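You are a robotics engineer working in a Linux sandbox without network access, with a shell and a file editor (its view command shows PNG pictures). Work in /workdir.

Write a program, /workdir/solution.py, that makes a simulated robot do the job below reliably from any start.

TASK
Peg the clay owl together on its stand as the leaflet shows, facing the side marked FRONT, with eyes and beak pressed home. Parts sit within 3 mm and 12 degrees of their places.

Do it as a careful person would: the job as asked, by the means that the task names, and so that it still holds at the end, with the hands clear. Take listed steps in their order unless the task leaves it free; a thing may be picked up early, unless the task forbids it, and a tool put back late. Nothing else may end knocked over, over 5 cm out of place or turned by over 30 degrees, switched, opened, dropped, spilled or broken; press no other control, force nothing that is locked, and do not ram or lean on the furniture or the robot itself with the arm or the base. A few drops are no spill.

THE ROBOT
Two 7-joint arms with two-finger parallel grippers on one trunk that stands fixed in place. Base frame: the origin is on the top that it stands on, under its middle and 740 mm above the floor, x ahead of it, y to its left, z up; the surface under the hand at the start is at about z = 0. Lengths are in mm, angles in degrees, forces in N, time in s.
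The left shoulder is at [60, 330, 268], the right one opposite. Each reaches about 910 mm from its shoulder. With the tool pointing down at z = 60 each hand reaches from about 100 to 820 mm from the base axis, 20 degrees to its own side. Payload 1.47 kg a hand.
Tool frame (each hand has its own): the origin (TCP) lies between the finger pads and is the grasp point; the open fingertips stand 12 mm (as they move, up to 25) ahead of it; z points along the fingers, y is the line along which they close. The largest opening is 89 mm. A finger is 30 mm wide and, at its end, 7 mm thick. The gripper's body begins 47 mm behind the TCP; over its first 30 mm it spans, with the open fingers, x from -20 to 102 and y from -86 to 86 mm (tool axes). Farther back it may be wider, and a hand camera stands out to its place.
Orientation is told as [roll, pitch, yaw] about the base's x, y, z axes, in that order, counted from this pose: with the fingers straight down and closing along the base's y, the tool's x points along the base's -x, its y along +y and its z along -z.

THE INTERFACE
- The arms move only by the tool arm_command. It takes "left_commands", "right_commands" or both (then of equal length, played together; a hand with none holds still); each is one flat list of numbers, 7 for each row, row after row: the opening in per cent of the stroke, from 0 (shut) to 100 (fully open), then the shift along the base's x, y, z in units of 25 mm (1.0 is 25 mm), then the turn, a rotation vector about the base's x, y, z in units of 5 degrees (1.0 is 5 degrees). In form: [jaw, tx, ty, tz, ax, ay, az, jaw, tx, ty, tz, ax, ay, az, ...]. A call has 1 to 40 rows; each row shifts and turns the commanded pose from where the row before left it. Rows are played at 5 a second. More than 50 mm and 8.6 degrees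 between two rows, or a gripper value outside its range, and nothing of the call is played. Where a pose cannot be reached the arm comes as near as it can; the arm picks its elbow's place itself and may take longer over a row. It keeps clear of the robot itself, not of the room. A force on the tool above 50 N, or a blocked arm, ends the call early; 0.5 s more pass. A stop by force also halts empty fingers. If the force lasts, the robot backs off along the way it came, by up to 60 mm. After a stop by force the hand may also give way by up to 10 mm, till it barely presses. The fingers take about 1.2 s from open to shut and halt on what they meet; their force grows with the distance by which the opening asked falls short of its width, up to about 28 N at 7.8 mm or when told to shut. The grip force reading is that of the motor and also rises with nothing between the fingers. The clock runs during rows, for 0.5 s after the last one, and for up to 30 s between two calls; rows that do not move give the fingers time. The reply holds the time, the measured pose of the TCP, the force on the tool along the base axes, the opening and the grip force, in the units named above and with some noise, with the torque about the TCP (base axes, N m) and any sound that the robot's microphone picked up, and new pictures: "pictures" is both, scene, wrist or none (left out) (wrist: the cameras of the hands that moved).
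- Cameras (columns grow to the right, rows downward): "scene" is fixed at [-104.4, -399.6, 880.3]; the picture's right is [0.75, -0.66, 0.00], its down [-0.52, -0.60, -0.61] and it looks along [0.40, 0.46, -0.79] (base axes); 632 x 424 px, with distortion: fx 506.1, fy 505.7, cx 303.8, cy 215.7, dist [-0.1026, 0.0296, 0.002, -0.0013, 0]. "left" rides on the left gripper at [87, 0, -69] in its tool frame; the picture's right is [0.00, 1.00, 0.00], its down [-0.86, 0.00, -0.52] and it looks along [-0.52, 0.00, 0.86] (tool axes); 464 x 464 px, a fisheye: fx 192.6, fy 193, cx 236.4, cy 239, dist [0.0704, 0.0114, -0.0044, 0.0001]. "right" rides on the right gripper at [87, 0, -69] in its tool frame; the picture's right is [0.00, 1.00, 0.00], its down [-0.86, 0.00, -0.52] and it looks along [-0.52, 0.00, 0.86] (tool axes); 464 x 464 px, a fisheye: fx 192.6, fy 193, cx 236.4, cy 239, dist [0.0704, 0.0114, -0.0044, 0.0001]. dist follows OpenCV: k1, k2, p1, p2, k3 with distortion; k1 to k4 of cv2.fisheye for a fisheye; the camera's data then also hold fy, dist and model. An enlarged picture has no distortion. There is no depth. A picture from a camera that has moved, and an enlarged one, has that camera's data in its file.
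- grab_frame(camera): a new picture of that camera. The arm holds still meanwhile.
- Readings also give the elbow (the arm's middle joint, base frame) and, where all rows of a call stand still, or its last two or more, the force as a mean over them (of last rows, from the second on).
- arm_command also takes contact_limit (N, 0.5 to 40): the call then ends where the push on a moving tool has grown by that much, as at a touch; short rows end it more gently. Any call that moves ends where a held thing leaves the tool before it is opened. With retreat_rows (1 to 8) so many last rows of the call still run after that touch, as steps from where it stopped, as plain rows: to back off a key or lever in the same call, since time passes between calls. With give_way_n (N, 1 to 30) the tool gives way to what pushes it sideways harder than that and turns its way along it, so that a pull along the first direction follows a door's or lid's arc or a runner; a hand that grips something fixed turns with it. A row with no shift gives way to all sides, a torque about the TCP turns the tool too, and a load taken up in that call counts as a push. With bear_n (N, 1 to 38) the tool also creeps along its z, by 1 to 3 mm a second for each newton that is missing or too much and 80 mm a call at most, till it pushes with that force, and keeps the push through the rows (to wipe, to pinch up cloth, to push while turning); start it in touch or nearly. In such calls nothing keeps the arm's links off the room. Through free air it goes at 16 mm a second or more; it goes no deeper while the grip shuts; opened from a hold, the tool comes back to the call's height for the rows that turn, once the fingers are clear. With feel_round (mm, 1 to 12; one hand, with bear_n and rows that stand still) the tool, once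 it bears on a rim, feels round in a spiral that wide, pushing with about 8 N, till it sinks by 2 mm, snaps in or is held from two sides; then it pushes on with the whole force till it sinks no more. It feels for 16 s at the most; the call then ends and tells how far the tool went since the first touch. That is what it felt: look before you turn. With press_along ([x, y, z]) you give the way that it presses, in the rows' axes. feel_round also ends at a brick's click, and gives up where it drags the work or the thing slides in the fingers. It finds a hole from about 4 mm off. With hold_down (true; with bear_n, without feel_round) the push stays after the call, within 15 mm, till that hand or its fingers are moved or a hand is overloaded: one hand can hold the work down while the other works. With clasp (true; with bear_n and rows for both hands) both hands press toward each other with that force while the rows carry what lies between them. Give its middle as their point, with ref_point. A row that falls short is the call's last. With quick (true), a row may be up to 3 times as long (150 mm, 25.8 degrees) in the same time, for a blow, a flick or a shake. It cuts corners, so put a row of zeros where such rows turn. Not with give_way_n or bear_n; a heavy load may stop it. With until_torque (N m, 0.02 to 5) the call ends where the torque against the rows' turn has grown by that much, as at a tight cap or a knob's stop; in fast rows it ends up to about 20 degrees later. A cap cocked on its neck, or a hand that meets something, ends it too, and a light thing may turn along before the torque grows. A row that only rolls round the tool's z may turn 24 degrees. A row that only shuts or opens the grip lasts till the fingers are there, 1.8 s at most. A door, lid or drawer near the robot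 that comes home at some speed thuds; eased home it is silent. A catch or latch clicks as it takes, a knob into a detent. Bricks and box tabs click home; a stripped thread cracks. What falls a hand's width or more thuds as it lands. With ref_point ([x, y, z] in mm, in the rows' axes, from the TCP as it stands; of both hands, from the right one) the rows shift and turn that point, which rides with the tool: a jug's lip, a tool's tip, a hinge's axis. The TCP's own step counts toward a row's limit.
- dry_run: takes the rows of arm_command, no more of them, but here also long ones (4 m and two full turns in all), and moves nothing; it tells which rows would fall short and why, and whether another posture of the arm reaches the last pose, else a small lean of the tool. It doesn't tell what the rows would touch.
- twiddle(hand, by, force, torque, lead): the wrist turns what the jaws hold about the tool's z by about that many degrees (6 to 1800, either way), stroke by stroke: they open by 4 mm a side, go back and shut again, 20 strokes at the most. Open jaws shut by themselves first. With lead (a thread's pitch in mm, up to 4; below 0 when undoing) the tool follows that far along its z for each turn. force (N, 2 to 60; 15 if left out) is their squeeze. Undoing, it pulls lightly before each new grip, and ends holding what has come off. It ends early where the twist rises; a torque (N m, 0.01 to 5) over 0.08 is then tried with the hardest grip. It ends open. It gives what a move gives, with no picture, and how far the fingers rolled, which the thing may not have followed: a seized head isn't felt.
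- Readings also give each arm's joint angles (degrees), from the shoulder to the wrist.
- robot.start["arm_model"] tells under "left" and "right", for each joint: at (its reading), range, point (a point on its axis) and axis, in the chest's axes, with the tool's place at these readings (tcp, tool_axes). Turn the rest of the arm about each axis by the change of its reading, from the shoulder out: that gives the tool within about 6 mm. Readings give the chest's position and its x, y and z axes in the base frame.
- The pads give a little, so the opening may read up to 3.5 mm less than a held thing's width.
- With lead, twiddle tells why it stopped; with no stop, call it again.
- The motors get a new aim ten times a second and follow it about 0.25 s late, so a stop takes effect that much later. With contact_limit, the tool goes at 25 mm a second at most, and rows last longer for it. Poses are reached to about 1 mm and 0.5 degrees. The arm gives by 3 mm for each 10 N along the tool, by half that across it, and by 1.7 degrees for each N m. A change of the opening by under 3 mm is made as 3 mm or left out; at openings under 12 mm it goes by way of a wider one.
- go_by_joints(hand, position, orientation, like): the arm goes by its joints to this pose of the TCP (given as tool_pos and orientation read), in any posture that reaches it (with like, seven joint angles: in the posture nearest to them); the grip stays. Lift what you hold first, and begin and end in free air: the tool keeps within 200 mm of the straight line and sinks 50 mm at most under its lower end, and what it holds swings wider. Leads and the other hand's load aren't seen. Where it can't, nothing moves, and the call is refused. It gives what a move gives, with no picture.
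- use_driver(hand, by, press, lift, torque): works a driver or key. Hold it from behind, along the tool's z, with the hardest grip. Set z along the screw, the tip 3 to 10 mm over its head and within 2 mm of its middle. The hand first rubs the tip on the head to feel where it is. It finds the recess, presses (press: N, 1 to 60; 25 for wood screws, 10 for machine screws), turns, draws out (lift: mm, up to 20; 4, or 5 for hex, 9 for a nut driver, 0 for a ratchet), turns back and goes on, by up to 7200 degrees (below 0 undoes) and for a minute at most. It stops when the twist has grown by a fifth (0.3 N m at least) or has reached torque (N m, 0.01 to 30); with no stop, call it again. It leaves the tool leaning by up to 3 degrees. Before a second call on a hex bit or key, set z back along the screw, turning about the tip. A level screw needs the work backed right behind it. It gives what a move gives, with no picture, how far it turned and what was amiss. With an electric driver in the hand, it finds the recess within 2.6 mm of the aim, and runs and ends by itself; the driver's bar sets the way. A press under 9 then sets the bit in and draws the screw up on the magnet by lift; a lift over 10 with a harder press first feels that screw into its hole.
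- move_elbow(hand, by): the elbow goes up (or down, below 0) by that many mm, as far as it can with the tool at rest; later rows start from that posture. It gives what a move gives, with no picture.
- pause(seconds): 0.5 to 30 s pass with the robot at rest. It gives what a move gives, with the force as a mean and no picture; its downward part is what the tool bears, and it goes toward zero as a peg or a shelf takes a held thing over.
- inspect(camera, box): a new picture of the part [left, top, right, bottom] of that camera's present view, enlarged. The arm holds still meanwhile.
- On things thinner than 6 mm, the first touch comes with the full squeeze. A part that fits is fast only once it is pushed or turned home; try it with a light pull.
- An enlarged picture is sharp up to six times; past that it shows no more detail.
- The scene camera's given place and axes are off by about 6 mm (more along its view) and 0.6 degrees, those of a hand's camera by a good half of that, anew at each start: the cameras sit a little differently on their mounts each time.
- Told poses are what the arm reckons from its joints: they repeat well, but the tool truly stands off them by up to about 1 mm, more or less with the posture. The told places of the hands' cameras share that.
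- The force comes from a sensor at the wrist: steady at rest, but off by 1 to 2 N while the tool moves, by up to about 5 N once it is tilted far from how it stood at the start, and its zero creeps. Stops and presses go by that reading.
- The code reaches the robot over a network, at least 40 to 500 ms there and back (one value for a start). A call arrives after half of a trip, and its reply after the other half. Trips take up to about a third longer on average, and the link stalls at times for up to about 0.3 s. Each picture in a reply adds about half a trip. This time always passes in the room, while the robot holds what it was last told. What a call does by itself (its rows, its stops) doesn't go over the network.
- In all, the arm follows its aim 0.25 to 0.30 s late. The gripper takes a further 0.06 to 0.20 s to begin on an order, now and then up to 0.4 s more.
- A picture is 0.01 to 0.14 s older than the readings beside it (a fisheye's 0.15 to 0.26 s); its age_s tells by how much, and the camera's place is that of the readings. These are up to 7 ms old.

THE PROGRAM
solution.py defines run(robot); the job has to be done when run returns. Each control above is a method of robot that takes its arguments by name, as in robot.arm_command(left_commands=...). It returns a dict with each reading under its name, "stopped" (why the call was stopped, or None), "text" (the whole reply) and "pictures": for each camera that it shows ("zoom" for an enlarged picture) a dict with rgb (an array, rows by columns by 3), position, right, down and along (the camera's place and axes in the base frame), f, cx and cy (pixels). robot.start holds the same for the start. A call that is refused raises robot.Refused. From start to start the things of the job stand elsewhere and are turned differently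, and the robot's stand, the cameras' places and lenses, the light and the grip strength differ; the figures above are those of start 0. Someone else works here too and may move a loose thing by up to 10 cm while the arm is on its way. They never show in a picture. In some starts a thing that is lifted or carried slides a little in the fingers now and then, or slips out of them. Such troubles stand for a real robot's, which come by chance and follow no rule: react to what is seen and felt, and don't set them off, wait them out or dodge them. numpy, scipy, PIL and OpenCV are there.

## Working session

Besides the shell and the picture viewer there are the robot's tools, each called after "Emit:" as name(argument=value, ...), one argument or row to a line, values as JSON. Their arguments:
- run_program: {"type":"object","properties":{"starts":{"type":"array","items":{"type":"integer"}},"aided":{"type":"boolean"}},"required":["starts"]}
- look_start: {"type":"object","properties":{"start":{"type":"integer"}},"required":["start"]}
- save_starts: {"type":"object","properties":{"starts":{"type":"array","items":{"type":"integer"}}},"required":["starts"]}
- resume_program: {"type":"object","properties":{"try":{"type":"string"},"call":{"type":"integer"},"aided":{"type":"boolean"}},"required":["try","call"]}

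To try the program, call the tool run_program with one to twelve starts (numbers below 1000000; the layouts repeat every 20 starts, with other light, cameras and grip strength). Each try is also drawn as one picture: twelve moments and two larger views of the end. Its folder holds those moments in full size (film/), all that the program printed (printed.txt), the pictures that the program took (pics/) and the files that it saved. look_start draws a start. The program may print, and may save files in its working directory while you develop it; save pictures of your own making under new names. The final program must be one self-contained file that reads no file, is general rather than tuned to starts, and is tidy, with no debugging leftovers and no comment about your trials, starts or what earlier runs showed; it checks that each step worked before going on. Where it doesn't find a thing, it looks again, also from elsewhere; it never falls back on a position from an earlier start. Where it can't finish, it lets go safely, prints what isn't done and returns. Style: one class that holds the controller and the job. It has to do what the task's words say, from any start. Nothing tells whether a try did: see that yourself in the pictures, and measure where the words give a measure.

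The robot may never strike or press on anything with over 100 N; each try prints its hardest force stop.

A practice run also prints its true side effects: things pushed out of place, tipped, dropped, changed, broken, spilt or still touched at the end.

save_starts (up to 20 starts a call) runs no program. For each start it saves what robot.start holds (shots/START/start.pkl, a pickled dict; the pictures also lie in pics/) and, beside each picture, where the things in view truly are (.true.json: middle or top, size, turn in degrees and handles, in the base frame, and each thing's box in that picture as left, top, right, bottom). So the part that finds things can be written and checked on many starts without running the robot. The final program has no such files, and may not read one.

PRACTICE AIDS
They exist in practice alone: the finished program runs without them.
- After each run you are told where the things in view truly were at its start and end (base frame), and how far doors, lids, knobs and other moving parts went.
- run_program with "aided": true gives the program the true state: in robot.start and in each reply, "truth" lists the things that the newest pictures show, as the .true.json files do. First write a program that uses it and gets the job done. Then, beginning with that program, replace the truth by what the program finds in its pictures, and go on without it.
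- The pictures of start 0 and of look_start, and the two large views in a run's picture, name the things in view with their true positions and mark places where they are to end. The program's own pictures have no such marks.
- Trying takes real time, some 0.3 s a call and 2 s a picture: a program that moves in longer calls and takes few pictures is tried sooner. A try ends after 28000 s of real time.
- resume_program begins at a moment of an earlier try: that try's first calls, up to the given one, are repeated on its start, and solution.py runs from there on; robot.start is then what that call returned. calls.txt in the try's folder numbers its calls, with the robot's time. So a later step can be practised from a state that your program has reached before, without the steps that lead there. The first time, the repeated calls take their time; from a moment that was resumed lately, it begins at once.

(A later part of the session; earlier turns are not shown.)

View /workdir/v/m.png

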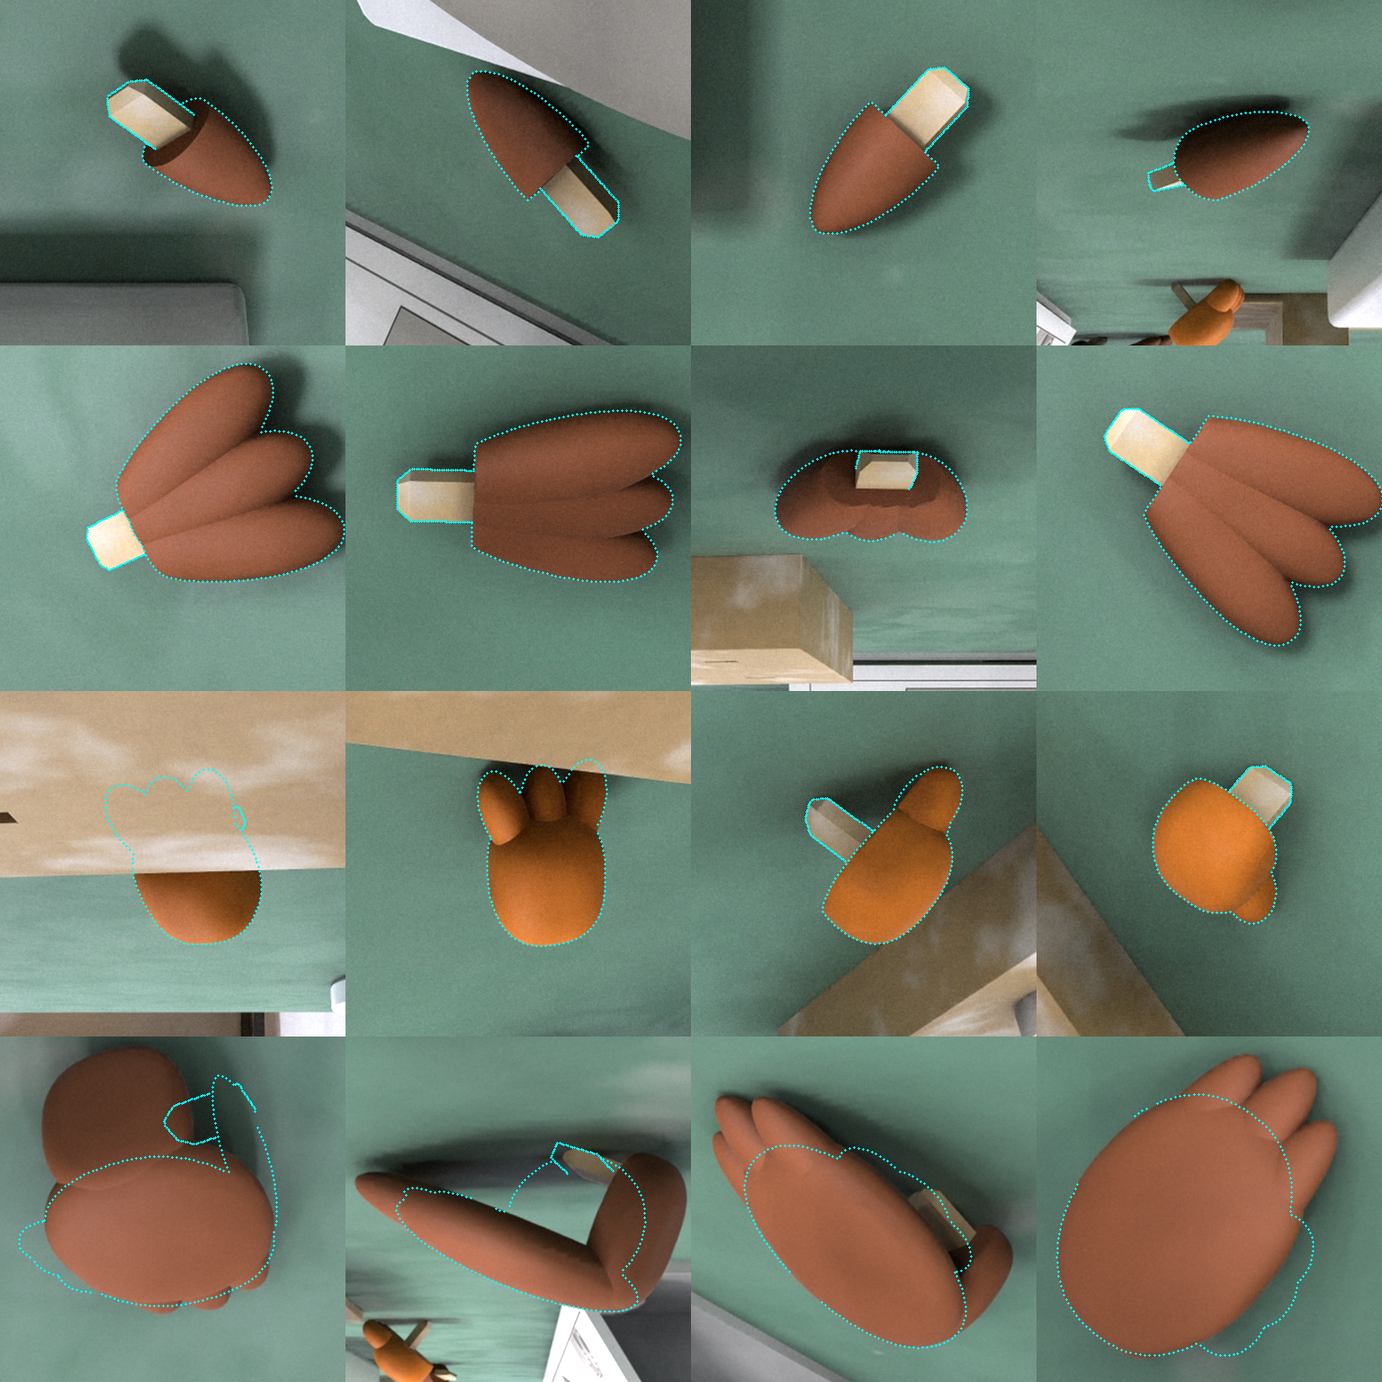

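```bash
cd /workdir && ls -la . src runs && cat src/a_geometry.py
```

```text
.:
total 124
drwxr-xr-x  8 agent agent  4096 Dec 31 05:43 .
drwxr-xr-x 22 root  root   4096 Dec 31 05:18 ..
-rw-r--r--  1 agent agent  1235 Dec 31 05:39 col.py
-rw-r--r--  1 agent agent  5402 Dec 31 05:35 coll.py
-rw-r--r--  1 agent agent  2996 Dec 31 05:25 dev.py
-rw-r--r--  1 agent agent  2273 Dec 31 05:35 exp.py
-rw-r--r--  1 agent agent  1723 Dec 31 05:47 fit1.pkl
-rw-r--r--  1 agent agent  1542 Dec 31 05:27 k0.py
-rw-r--r--  1 agent agent  1848 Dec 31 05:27 k1.py
-rw-r--r--  1 agent agent  2810 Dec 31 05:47 mk.py
-rw-r--r--  1 agent agent   564 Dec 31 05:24 mont.py
-rw-r--r--  1 agent agent   906 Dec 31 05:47 mounts.pkl
-rw-r--r--  1 agent agent  5166 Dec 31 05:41 off.py
-rw-r--r--  1 agent agent   995 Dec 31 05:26 ortho.py
drwxr-xr-x  2 agent agent  4096 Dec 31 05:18 pics
drwxr-xr-x  6 agent agent  4096 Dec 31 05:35 runs
drwxr-xr-x 22 agent agent  4096 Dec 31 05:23 shots
-rw-r--r--  1 agent agent 19975 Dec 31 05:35 solution.py
drwxr-xr-x  2 agent agent  4096 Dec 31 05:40 src
drwxr-xr-x  3 agent agent  4096 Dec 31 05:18 start0
-rw-r--r--  1 agent agent   759 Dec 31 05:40 t1.py
-rw-r--r--  1 agent agent  1075 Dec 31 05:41 t2.py
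-rw-r--r--  1 agent agent   943 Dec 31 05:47 t3.py
drwxr-xr-x  2 agent agent  4096 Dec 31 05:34 v

runs:
total 40
drwxr-xr-x 6 agent agent  4096 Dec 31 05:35 .
drwxr-xr-x 8 agent agent  4096 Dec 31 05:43 ..
drwxr-xr-x 4 agent agent  4096 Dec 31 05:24 002_start0
drwxr-xr-x 4 agent agent  4096 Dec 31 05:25 003_start0
drwxr-xr-x 4 agent agent 12288 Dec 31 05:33 004_start0
drwxr-xr-x 4 agent agent 12288 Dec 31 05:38 005_start1

src:
total 44
drwxr-xr-x 2 agent agent  4096 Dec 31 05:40 .
drwxr-xr-x 8 agent agent  4096 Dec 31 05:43 ..
-rw-r--r-- 1 agent agent  4471 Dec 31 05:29 a_geometry.py
-rw-r--r-- 1 agent agent  7829 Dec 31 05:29 b_arm.py
-rw-r--r-- 1 agent agent  5475 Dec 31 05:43 c_solids.py
-rw-r--r-- 1 agent agent 10831 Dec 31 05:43 e_vision.py
"""Pegs the clay owl together on its stand.  Lengths are in mm, angles in degrees, forces in N."""
from functools import lru_cache
from itertools import product
from types import SimpleNamespace as Record

import cv2
import numpy as np
from scipy.spatial import ConvexHull, cKDTree
from scipy.spatial.transform import Rotation

X, Y, Z = np.eye(3)
HANDS = ("left", "right")
OTHER = {"left": "right", "right": "left"}


# ---------------------------------------------------------------- poses and cameras

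def norm(v):
    return np.linalg.norm(v, axis=-1)


def unit(v):
    v = np.asarray(v, float)
    return v / (norm(v)[..., None] + 1e-12)


def turn(vector):
    """Rotation matrix of a rotation vector in degrees."""
    return cv2.Rodrigues(np.radians(np.asarray(vector, float)))[0]


def turn_vector(R):
    return Rotation.from_matrix(R).as_rotvec(degrees=True)


def angle_of(R):
    return np.degrees(np.arccos(np.clip((np.trace(R[:3, :3]) - 1) / 2, -1, 1)))


def angle_between(a, b):
    return np.degrees(np.arccos(np.clip((unit(a) * unit(b)).sum(-1), -1, 1)))


def turn_onto(a, b):
    """The least rotation that takes direction a to direction b."""
    axis = np.cross(a, b)
    if norm(axis) < 1e-9:
        axis = np.cross(a, X if abs(unit(a)[0]) < 0.9 else Y)
    return turn(unit(axis) * angle_between(a, b))


def pose(place=(0, 0, 0), R=None):
    T = np.eye(4)
    T[:3, 3] = place
    if R is not None:
        T[:3, :3] = R
    return T


def spin(vector):
    return pose(R=turn(vector))


def inverse(T):
    return pose(-T[:3, :3].T @ T[:3, 3], T[:3, :3].T)


def apply(T, points):
    return np.asarray(points) @ T[:3, :3].T + T[:3, 3]


def shifted(T, by):
    return pose(T[:3, 3] + by, T[:3, :3])


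def between(A, B, share):
    """The pose that lies the given share of the straight way from A to B."""
    R = turn(share * turn_vector(B[:3, :3] @ A[:3, :3].T)) @ A[:3, :3]
    return pose(A[:3, 3] + share * (B[:3, 3] - A[:3, 3]), R)


def apart(A, B):
    """Distance and angle between two poses."""
    return norm(A[:3, 3] - B[:3, 3]), angle_of(A[:3, :3].T @ B[:3, :3])


TOOL_DOWN = np.diag([-1.0, 1.0, -1.0])


def tool_pose(reply, hand):
    R = Rotation.from_euler("xyz", reply[hand + "_orientation"], degrees=True).as_matrix()
    return pose(reply[hand + "_tool_pos"], R @ TOOL_DOWN)


def orientation_of(T):
    return Rotation.from_matrix(T[:3, :3] @ TOOL_DOWN).as_euler("xyz", degrees=True)


def camera_pose(picture):
    axes = np.array([picture["right"], picture["down"], picture["along"]]).T
    return pose(picture["position"], Rotation.from_matrix(axes).as_matrix())


def lens_of(picture):
    K = np.array([[picture["f"], 0, picture["cx"]],
                  [0, picture.get("fy", picture["f"]), picture["cy"]], [0, 0, 1]], float)
    return Record(K=K, model=picture.get("model"), dist=np.array(picture.get("dist", ()), float))


def to_pixels(lens, points):
    """Pixels of points that are given in the camera's own axes."""
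    x, y, z = np.moveaxis(points, -1, 0)
    k = lens.dist
    if lens.model == "fisheye":
        r = np.hypot(x, y) + 1e-9
        t = np.minimum(np.arctan2(r, z), 1.6)
        t2 = t * t
        s = t * (1 + t2 * (k[0] + t2 * (k[1] + t2 * (k[2] + t2 * k[3])))) / r
        a, b = x * s, y * s
    else:
        z = np.maximum(z, 1.0)
        a, b = x / z, y / z
        if lens.model == "radial":
            r2 = np.minimum(a * a + b * b, 4.0)
            s = 1 + r2 * (k[0] + r2 * (k[1] + r2 * k[4]))
            a, b = (a * s + 2 * k[2] * a * b + k[3] * (r2 + 2 * a * a),
                    b * s + k[2] * (r2 + 2 * b * b) + 2 * k[3] * a * b)
    return np.stack([lens.K[0, 0] * a + lens.K[0, 2], lens.K[1, 1] * b + lens.K[1, 2]], -1)


def project(view, points):
    return to_pixels(view.lens, apply(inverse(view.T), points))


def rays(view, pixels):
    """Directions in the base frame along which the given pixels look."""
    pixels = np.asarray(pixels, float).reshape(-1, 1, 2)
    lens = view.lens
    if lens.model == "fisheye":
        flat = cv2.fisheye.undistortPoints(pixels, lens.K, lens.dist)
    else:
        flat = cv2.undistortPoints(pixels, lens.K, lens.dist if lens.model else None)
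    return unit(np.c_[flat[:, 0], np.ones(len(flat))]) @ view.T[:3, :3].T


def at_height(view, pixels, z):
    """The points at height z that the given pixels show."""
    d = rays(view, pixels)
    return view.T[:3, 3] + d * ((z - view.T[2, 3]) / np.minimum(d[:, 2:], -1e-3))
```

```bash
cd /workdir && cat src/b_arm.py src/c_solids.py
```

```text
# ---------------------------------------------------------------- the arms

# The right arm with all joints at zero, from its shoulder; the left arm is its mirror image.
SIDE = {"left": -1.0, "right": 1.0}
JOINT_POINTS = np.array([[0, 0, 0], [0, 0, 0], [0, 0, 293], [52.5, 0, 293], [-25, 0, 635.5],
                         [-25, 0, 635.5], [-101, 0, 732.5], [-101, 0, 882.4]])
JOINT_LOW = np.array([-175, -116, -175, -3, -175, -95, -175.0])
JOINT_HIGH = np.array([175, 118, 175, 181, 175, 178, 175.0])
TOOL_AT_ZERO = np.diag([-1.0, -1.0, 1.0])
LINK_SHAPES = {  # link: (radius, centre line)
    0: (48, [(0, 0, -250), (0, 0, -100)]),
    1: (47, [(0, 0, -60), (0, -8, 5), (0, 45, 0)]),
    2: (46, [(0, 85, -3), (0, 85, 100), (0, 0, 115), (0, 0, 170)]),
    3: (44, [(0, 0, 215), (0, 0, 265), (52.5, 5, 293), (52.5, -40, 293)]),
    4: (42, [(52.5, -78, 293), (-22, -80, 385), (-25, 3, 390), (-25, 0, 440)]),
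    5: (38, [(-25, 0, 480), (-25, 0, 510), (-25, -68, 565), (-25, -70, 638)]),
    6: (41, [(-25, -30, 635), (-25, 10, 633), (-101, 0, 628), (-101, 0, 720)]),
}


def beads(line, spacing):
    """Points along a line of straight pieces."""
    line = np.array(line, float)
    out = [line[:1]]
    for a, b in zip(line, line[1:]):
        out.append(np.linspace(a, b, int(np.ceil(norm(b - a) / spacing)) + 1)[1:])
    return np.concatenate(out)


ARM_BALLS = np.array([[link, *(p - JOINT_POINTS[max(link - 1, 0)]), radius]
                      for link, (radius, line) in LINK_SHAPES.items() for p in beads(line, 48)])
BALL_LINK = ARM_BALLS[:, 0].astype(int)
MAST_BALLS = np.array([[*p, 62] for p in beads([(-5, 0, 20), (-10, 0, 130)], 40)]
                      + [[*p, 35] for p in beads([(-20, 0, 170), (-80, 0, 900)], 45)])


def shoulder(hand):
    return np.array([60, -330 * SIDE[hand], 268])


def axis_turns(axis, angles):
    """Rotation matrices about y (axis 1) or z (axis 2), for an array of angles in radians."""
    c, s = np.cos(angles), np.sin(angles)
    i, j = (2, 0) if axis == 1 else (0, 1)
    R = np.zeros(np.shape(angles) + (3, 3))
    R[..., axis, axis] = 1
    R[..., i, i] = R[..., j, j] = c
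    R[..., i, j], R[..., j, i] = -s, s
    return R


def link_frames(hand, joints):
    """Rotations and origins of the base, the seven links and the tool, for N postures."""
    q = np.radians(np.atleast_2d(joints))
    R = np.zeros((len(q), 9, 3, 3))
    p = np.zeros((len(q), 9, 3))
    R[:, 0], p[:, :2] = np.eye(3), shoulder(hand)
    for i in range(7):
        R[:, i + 1] = R[:, i] @ (axis_turns(1, q[:, i]) if i % 2 else axis_turns(2, SIDE[hand] * q[:, i]))
        p[:, i + 2] = p[:, i + 1] + R[:, i + 1] @ (JOINT_POINTS[i + 1] - JOINT_POINTS[i])
    R[:, 8] = R[:, 7] @ TOOL_AT_ZERO
    return R, p


def tool_of(hand, joints):
    R, p = link_frames(hand, joints)
    return pose(p[0, 8], R[0, 8])


def postures(hand, T, step=5.0, spare=6.0):
    """Joint angles that put the tool at T, found in closed form for each angle of the last joint."""
    q7 = np.radians(np.tile(np.arange(-168.0, 168.1, step), 2))
    branch = np.repeat([1.0, -1.0], len(q7) // 2)
    R7 = T[:3, :3] @ TOOL_AT_ZERO
    R6 = R7 @ axis_turns(2, -q7)
    wrist = T[:3, 3] - R7 @ (JOINT_POINTS[7] - JOINT_POINTS[6]) - R6 @ (JOINT_POINTS[6] - JOINT_POINTS[5])
    s = np.einsum("nij,ni->nj", R6, shoulder(hand) - wrist)
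    upper, fore = JOINT_POINTS[3], JOINT_POINTS[4] - JOINT_POINTS[3]
    with np.errstate(invalid="ignore", divide="ignore"):
        bend = np.arccos((norm(s) ** 2 - upper @ upper - fore @ fore) / (2 * norm(upper) * norm(fore)))
        q4 = bend + np.arctan2(upper[0], upper[2]) - np.arctan2(fore[0], fore[2])
        t = -(axis_turns(1, -q4) @ upper + fore)
        q6 = branch * np.arccos(t[:, 2] / np.hypot(s[:, 0], s[:, 2])) - np.arctan2(s[:, 0], s[:, 2])
        u = np.einsum("nij,nj->ni", axis_turns(1, q6), s)
        q5 = np.arctan2(t[:, 1], t[:, 0]) - np.arctan2(u[:, 1], u[:, 0])
        R3 = R6 @ axis_turns(1, -q6) @ axis_turns(2, -q5) @ axis_turns(1, -q4)
        q2 = np.arccos(np.clip(R3[:, 2, 2], -1, 1))
        q1 = np.arctan2(R3[:, 1, 2], R3[:, 0, 2])
        q3 = np.arctan2(R3[:, 2, 1], -R3[:, 2, 0])
    q = np.r_[np.c_[q1, q2, q3, q4, q5, q6, q7], np.c_[q1 + np.pi, -q2, q3 + np.pi, q4, q5, q6, q7]]
    q = np.degrees(q[np.isfinite(q).all(1)])
    q[:, ::2] *= SIDE[hand]
    middle = (JOINT_LOW + JOINT_HIGH) / 2
    q = (q - middle + 180) % 360 - 180 + middle
    return q[joint_room(q) > spare]


def joint_room(joints):
    return np.minimum(joints - JOINT_LOW, JOINT_HIGH - joints).min(-1)


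def jacobians(hand, R, p):
    axes = np.stack([R[:, i + 1, :, 1] if i % 2 else SIDE[hand] * R[:, i + 1, :, 2] for i in range(7)], 1)
    return np.concatenate([np.cross(axes, p[:, 8:] - p[:, 1:8]) / 300, axes], -1).transpose(0, 2, 1)


def agility(hand, joints):
    """How far postures are from a singular one."""
    J = jacobians(hand, *link_frames(hand, joints))
    return np.sqrt(np.abs(np.linalg.eigvalsh(J @ J.transpose(0, 2, 1))[:, 0]))


def follow(hand, joints, way):
    """The postures that N given ones pass through as the tool follows a list of close poses."""
    q = np.array(np.atleast_2d(joints), float)
    out = []
    for T in way:
        for _ in range(2):
            R, p = link_frames(hand, q)
            J = jacobians(hand, R, p)
            D = T[:3, :3] @ R[:, 8].transpose(0, 2, 1)
            D = (D - D.transpose(0, 2, 1)) / 2
            miss = np.c_[(T[:3, 3] - p[:, 8]) / 300, D[:, 2, 1], D[:, 0, 2], D[:, 1, 0]]
            Jt = J.transpose(0, 2, 1)
            q = q + np.degrees((Jt @ np.linalg.solve(J @ Jt + 1e-5 * np.eye(6), miss[..., None]))[..., 0])
        out.append(q)
    return np.array(out)


def straight(A, B, step=15.0, angle=5.0):
    """Close poses on the straight way from A to B, without A."""
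    distance, turned = apart(A, B)
    count = int(max(1, np.ceil(distance / step), np.ceil(turned / angle)))
    return [between(A, B, (i + 1) / count) for i in range(count)]


def knuckle(opening):
    """Where a finger's outer hinge lies (y, z in the tool's axes) at this opening."""
    y = opening / 2 + 26.0
    return y, np.sqrt(55.0 ** 2 - (y - 35.0) ** 2) - 90.8


def hand_balls(opening):
    """A rough hull of the gripper and its camera, as balls in the tool's axes."""
    y, z = knuckle(opening)
    half = [(0, 14, -125, 42), (0, 20, -95, 38), (0, 25, -68, 30), (0, y - 4, z, 22),
            (0, y - 18, z + 24, 20), (7, y - 22, z + 51, 12), (-7, y - 22, z + 51, 12)]
    camera = [(50, 0, -112, 20), (70, 0, -95, 20), (92, 0, -78, 26)]
    return np.array(half + [(a, -b, c, r) for a, b, c, r in half] + camera, float)


def arm_balls(hand, joints, on_tool):
    """Centres (N, balls, 3), radii and links of the balls that cover an arm and what rides on its tool."""
    R, p = link_frames(hand, joints)
    links = np.r_[BALL_LINK, np.full(len(on_tool), 8)]
    local = np.r_[ARM_BALLS[:, 1:4] * [1, SIDE[hand], 1], on_tool[:, :3]]
    return p[:, links] + np.einsum("nbij,bj->nbi", R[:, links], local), np.r_[ARM_BALLS[:, 4], on_tool[:, 3]], links


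def box(T, low, high):
    """An obstacle that spans low to high in the axes T."""
    low, high = np.array(low, float), np.array(high, float)
    return Record(into=inverse(T @ pose((low + high) / 2)), half=np.abs(high - low) / 2)


def box_distance(block, points):
    d = np.abs(apply(block.into, points)) - block.half
    return norm(np.maximum(d, 0)) + np.minimum(d.max(-1), 0)


def ball_gap(centres, radii, others, other_radii):
    """The least gap between two sets of balls, for each of N postures."""
    square = ((centres ** 2).sum(-1)[..., None] + (others ** 2).sum(-1)[..., None, :]
              - 2 * centres @ np.swapaxes(others, -1, -2))
    return (np.sqrt(np.maximum(square, 0)) - radii[:, None] - other_radii).min((-1, -2))


# ---------------------------------------------------------------- shapes

def all_round(count):
    """Directions spread evenly over the sphere."""
    i = np.arange(count) + 0.5
    z, a = 1 - 2 * i / count, np.pi * (1 + 5 ** 0.5) * i
    return np.c_[np.sqrt(1 - z * z) * np.cos(a), np.sqrt(1 - z * z) * np.sin(a), z]


def lump(centre, radii, powers=(2, 2), turned=(0, 0, 0), floor=None, count=900):
    """Points on a superellipsoid, cut flat below z = floor."""
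    d = all_round(count)
    a = np.abs(d)
    size = ((a[:, 0] ** powers[0] + a[:, 1] ** powers[0]) ** (powers[1] / powers[0]) + a[:, 2] ** powers[1])
    points = (d / size[:, None] ** (1 / powers[1]) * radii) @ turn(turned).T + centre
    return points if floor is None else cut(points, -Z, -floor)


def cut(points, normal, offset):
    """The corners of the points' hull, less what lies beyond a plane."""
    faces = ConvexHull(points).simplices
    edges = np.unique(np.sort(np.r_[faces[:, :2], faces[:, 1:], faces[:, ::2]], 1), axis=0)
    over = points @ normal - offset
    i, j = edges[over[edges[:, 0]] * over[edges[:, 1]] < 0].T
    return np.r_[points[over <= 0], points[i] + (points[j] - points[i]) * (over[i] / (over[i] - over[j]))[:, None]]


def oblong(length, width, z=0.0):
    return np.array([[a * length / 2, b * width / 2, z] for a, b in ((1, 1), (-1, 1), (-1, -1), (1, -1))])


def ring(radius, z=0.0, count=32):
    a = np.arange(count) * 2 * np.pi / count
    return np.c_[radius * np.cos(a), radius * np.sin(a), np.full(count, z)]


def stack(section, *sizes):
    return np.concatenate([section(*size) for size in sizes])


def corners(low, high):
    return np.array(list(product(*zip(low, high))), float)


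def piece(points, colour):
    """A convex piece of one colour, with planes that bound it."""
    if len(points) <= 32:
        planes = np.unique(ConvexHull(points).equations.round(4), axis=0)
    else:
        normals = np.r_[all_round(110), np.eye(3), -np.eye(3), ring(1, 0, 16)]
        planes = np.c_[normals, -(points @ normals.T).max(0)]
    middle = (points.min(0) + points.max(0)) / 2
    return Record(points=points, colour=colour, planes=planes, middle=middle, reach=norm(points - middle).max())


def mark(T, rim):
    """A dark opening or spot, lying in the x-y plane of T."""
    return Record(points=apply(T, rim), colour="dark", normal=T[:3, 2], middle=T[:3, 3])


def piece_distance(part, points):
    return (points @ part.planes[:, :3].T + part.planes[:, 3]).max(-1)


def ray_span(part, eye, points, grown=0.0):
    """Where the rays from the eye enter a piece, as a share of the way to each point (inf: they miss it)."""
    start = part.planes[:, :3] @ eye + part.planes[:, 3] - grown
    rate = (points - eye) @ part.planes[:, :3].T + 1e-12
    cross = -start / rate
    enter = np.where(rate < 0, cross, 0).max(1)
    return np.where(enter < np.where(rate > 0, cross, np.inf).min(1), enter, np.inf)


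@lru_cache(None)
def hand_pieces(opening):
    """The gripper and its cameras in the tool's axes; the first two pieces are the pads."""
    y, z = knuckle(opening)
    swing = pose((0, 35, -90.8), turn(X * (40.15 - np.degrees(np.arctan2(y - 35, z + 90.8)))))

    def slab(width, outline):
        return np.array([[x, *p] for x in (-width / 2, width / 2) for p in outline], float)

    pad = np.array([[s * x, b, c] for s in (-1, 1) for b in (-26, -19.5) for x, c in ((15.2, 22), (15.2, 58.5), (13, 60.8))])
    finger = [pad + (0, y, z),
              slab(15, [(-20, 22), (-14, 22), (-20, 53), (-14, 53)]) + (0, y, z),
              slab(19, [(-21, 22), (-13, 22), (6, 2), (3, -6), (-5, -4), (-21, 12)]) + (0, y, z),
              slab(29, [(14, -77), (26, -80), (y - 22, z + 19), (y - 8, z + 13), (y - 13, z + 23)]),
              apply(swing, slab(13, [(0, 0), (10, -8), (52, 14), (51, 24), (40, 47), (30, 44)]))]
    body = np.r_[ring(40, -150, 12), stack(oblong, (62, 50, -105), (44, 96, -105), (42, 102, -60), (32, 90, -47.5))]
    lens = pose((87, 0, -69), turn(Y * -31))
    strut = slab(13, [(28, -122), (28, -107), (85, -73), (85, -88)])[:, [1, 0, 2]]
    return ([piece(p * [1, side, 1], "black") for p in finger for side in (1, -1)]
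            + [piece(body, "white"), piece(corners((-55, -16, -116), (-29, 16, -79)), "black"),
               piece(apply(lens, corners((-13, -13, -25), (13, 13, 2))), "camera"), piece(strut, "camera")])


def surface(points, spacing):
    """Points about so far apart all over the hull of the given ones."""
    out = [points]
    for a, b, c in points[ConvexHull(points).simplices]:
        n = int(max(norm(b - a), norm(c - a)) / spacing) + 1
        if n > 1:
            i, j = np.triu_indices(n + 1)
            out.append(a + np.outer(i / n, b - a) + np.outer(1 - j / n, c - a))
    out = np.concatenate(out)
    return out[np.unique((out / spacing).round(), axis=0, return_index=True)[1]]


def solid(pieces, marks=(), twins=1, spacing=2.0, **more):
    """A thing's shape; twins is how often it looks the same in a turn about its z (0: always)."""
    points = np.concatenate([p.points for p in pieces])
    middle = (points.min(0) + points.max(0)) / 2
    return Record(pieces=pieces, marks=list(marks), twins=twins, middle=middle, reach=norm(points - middle).max(),
                  colour=pieces[0].colour, hull=points[np.unique((points @ all_round(600).T).argmax(0))],
                  skin=np.concatenate([surface(p.points, spacing) for p in pieces]), silhouettes=None, **more)
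```

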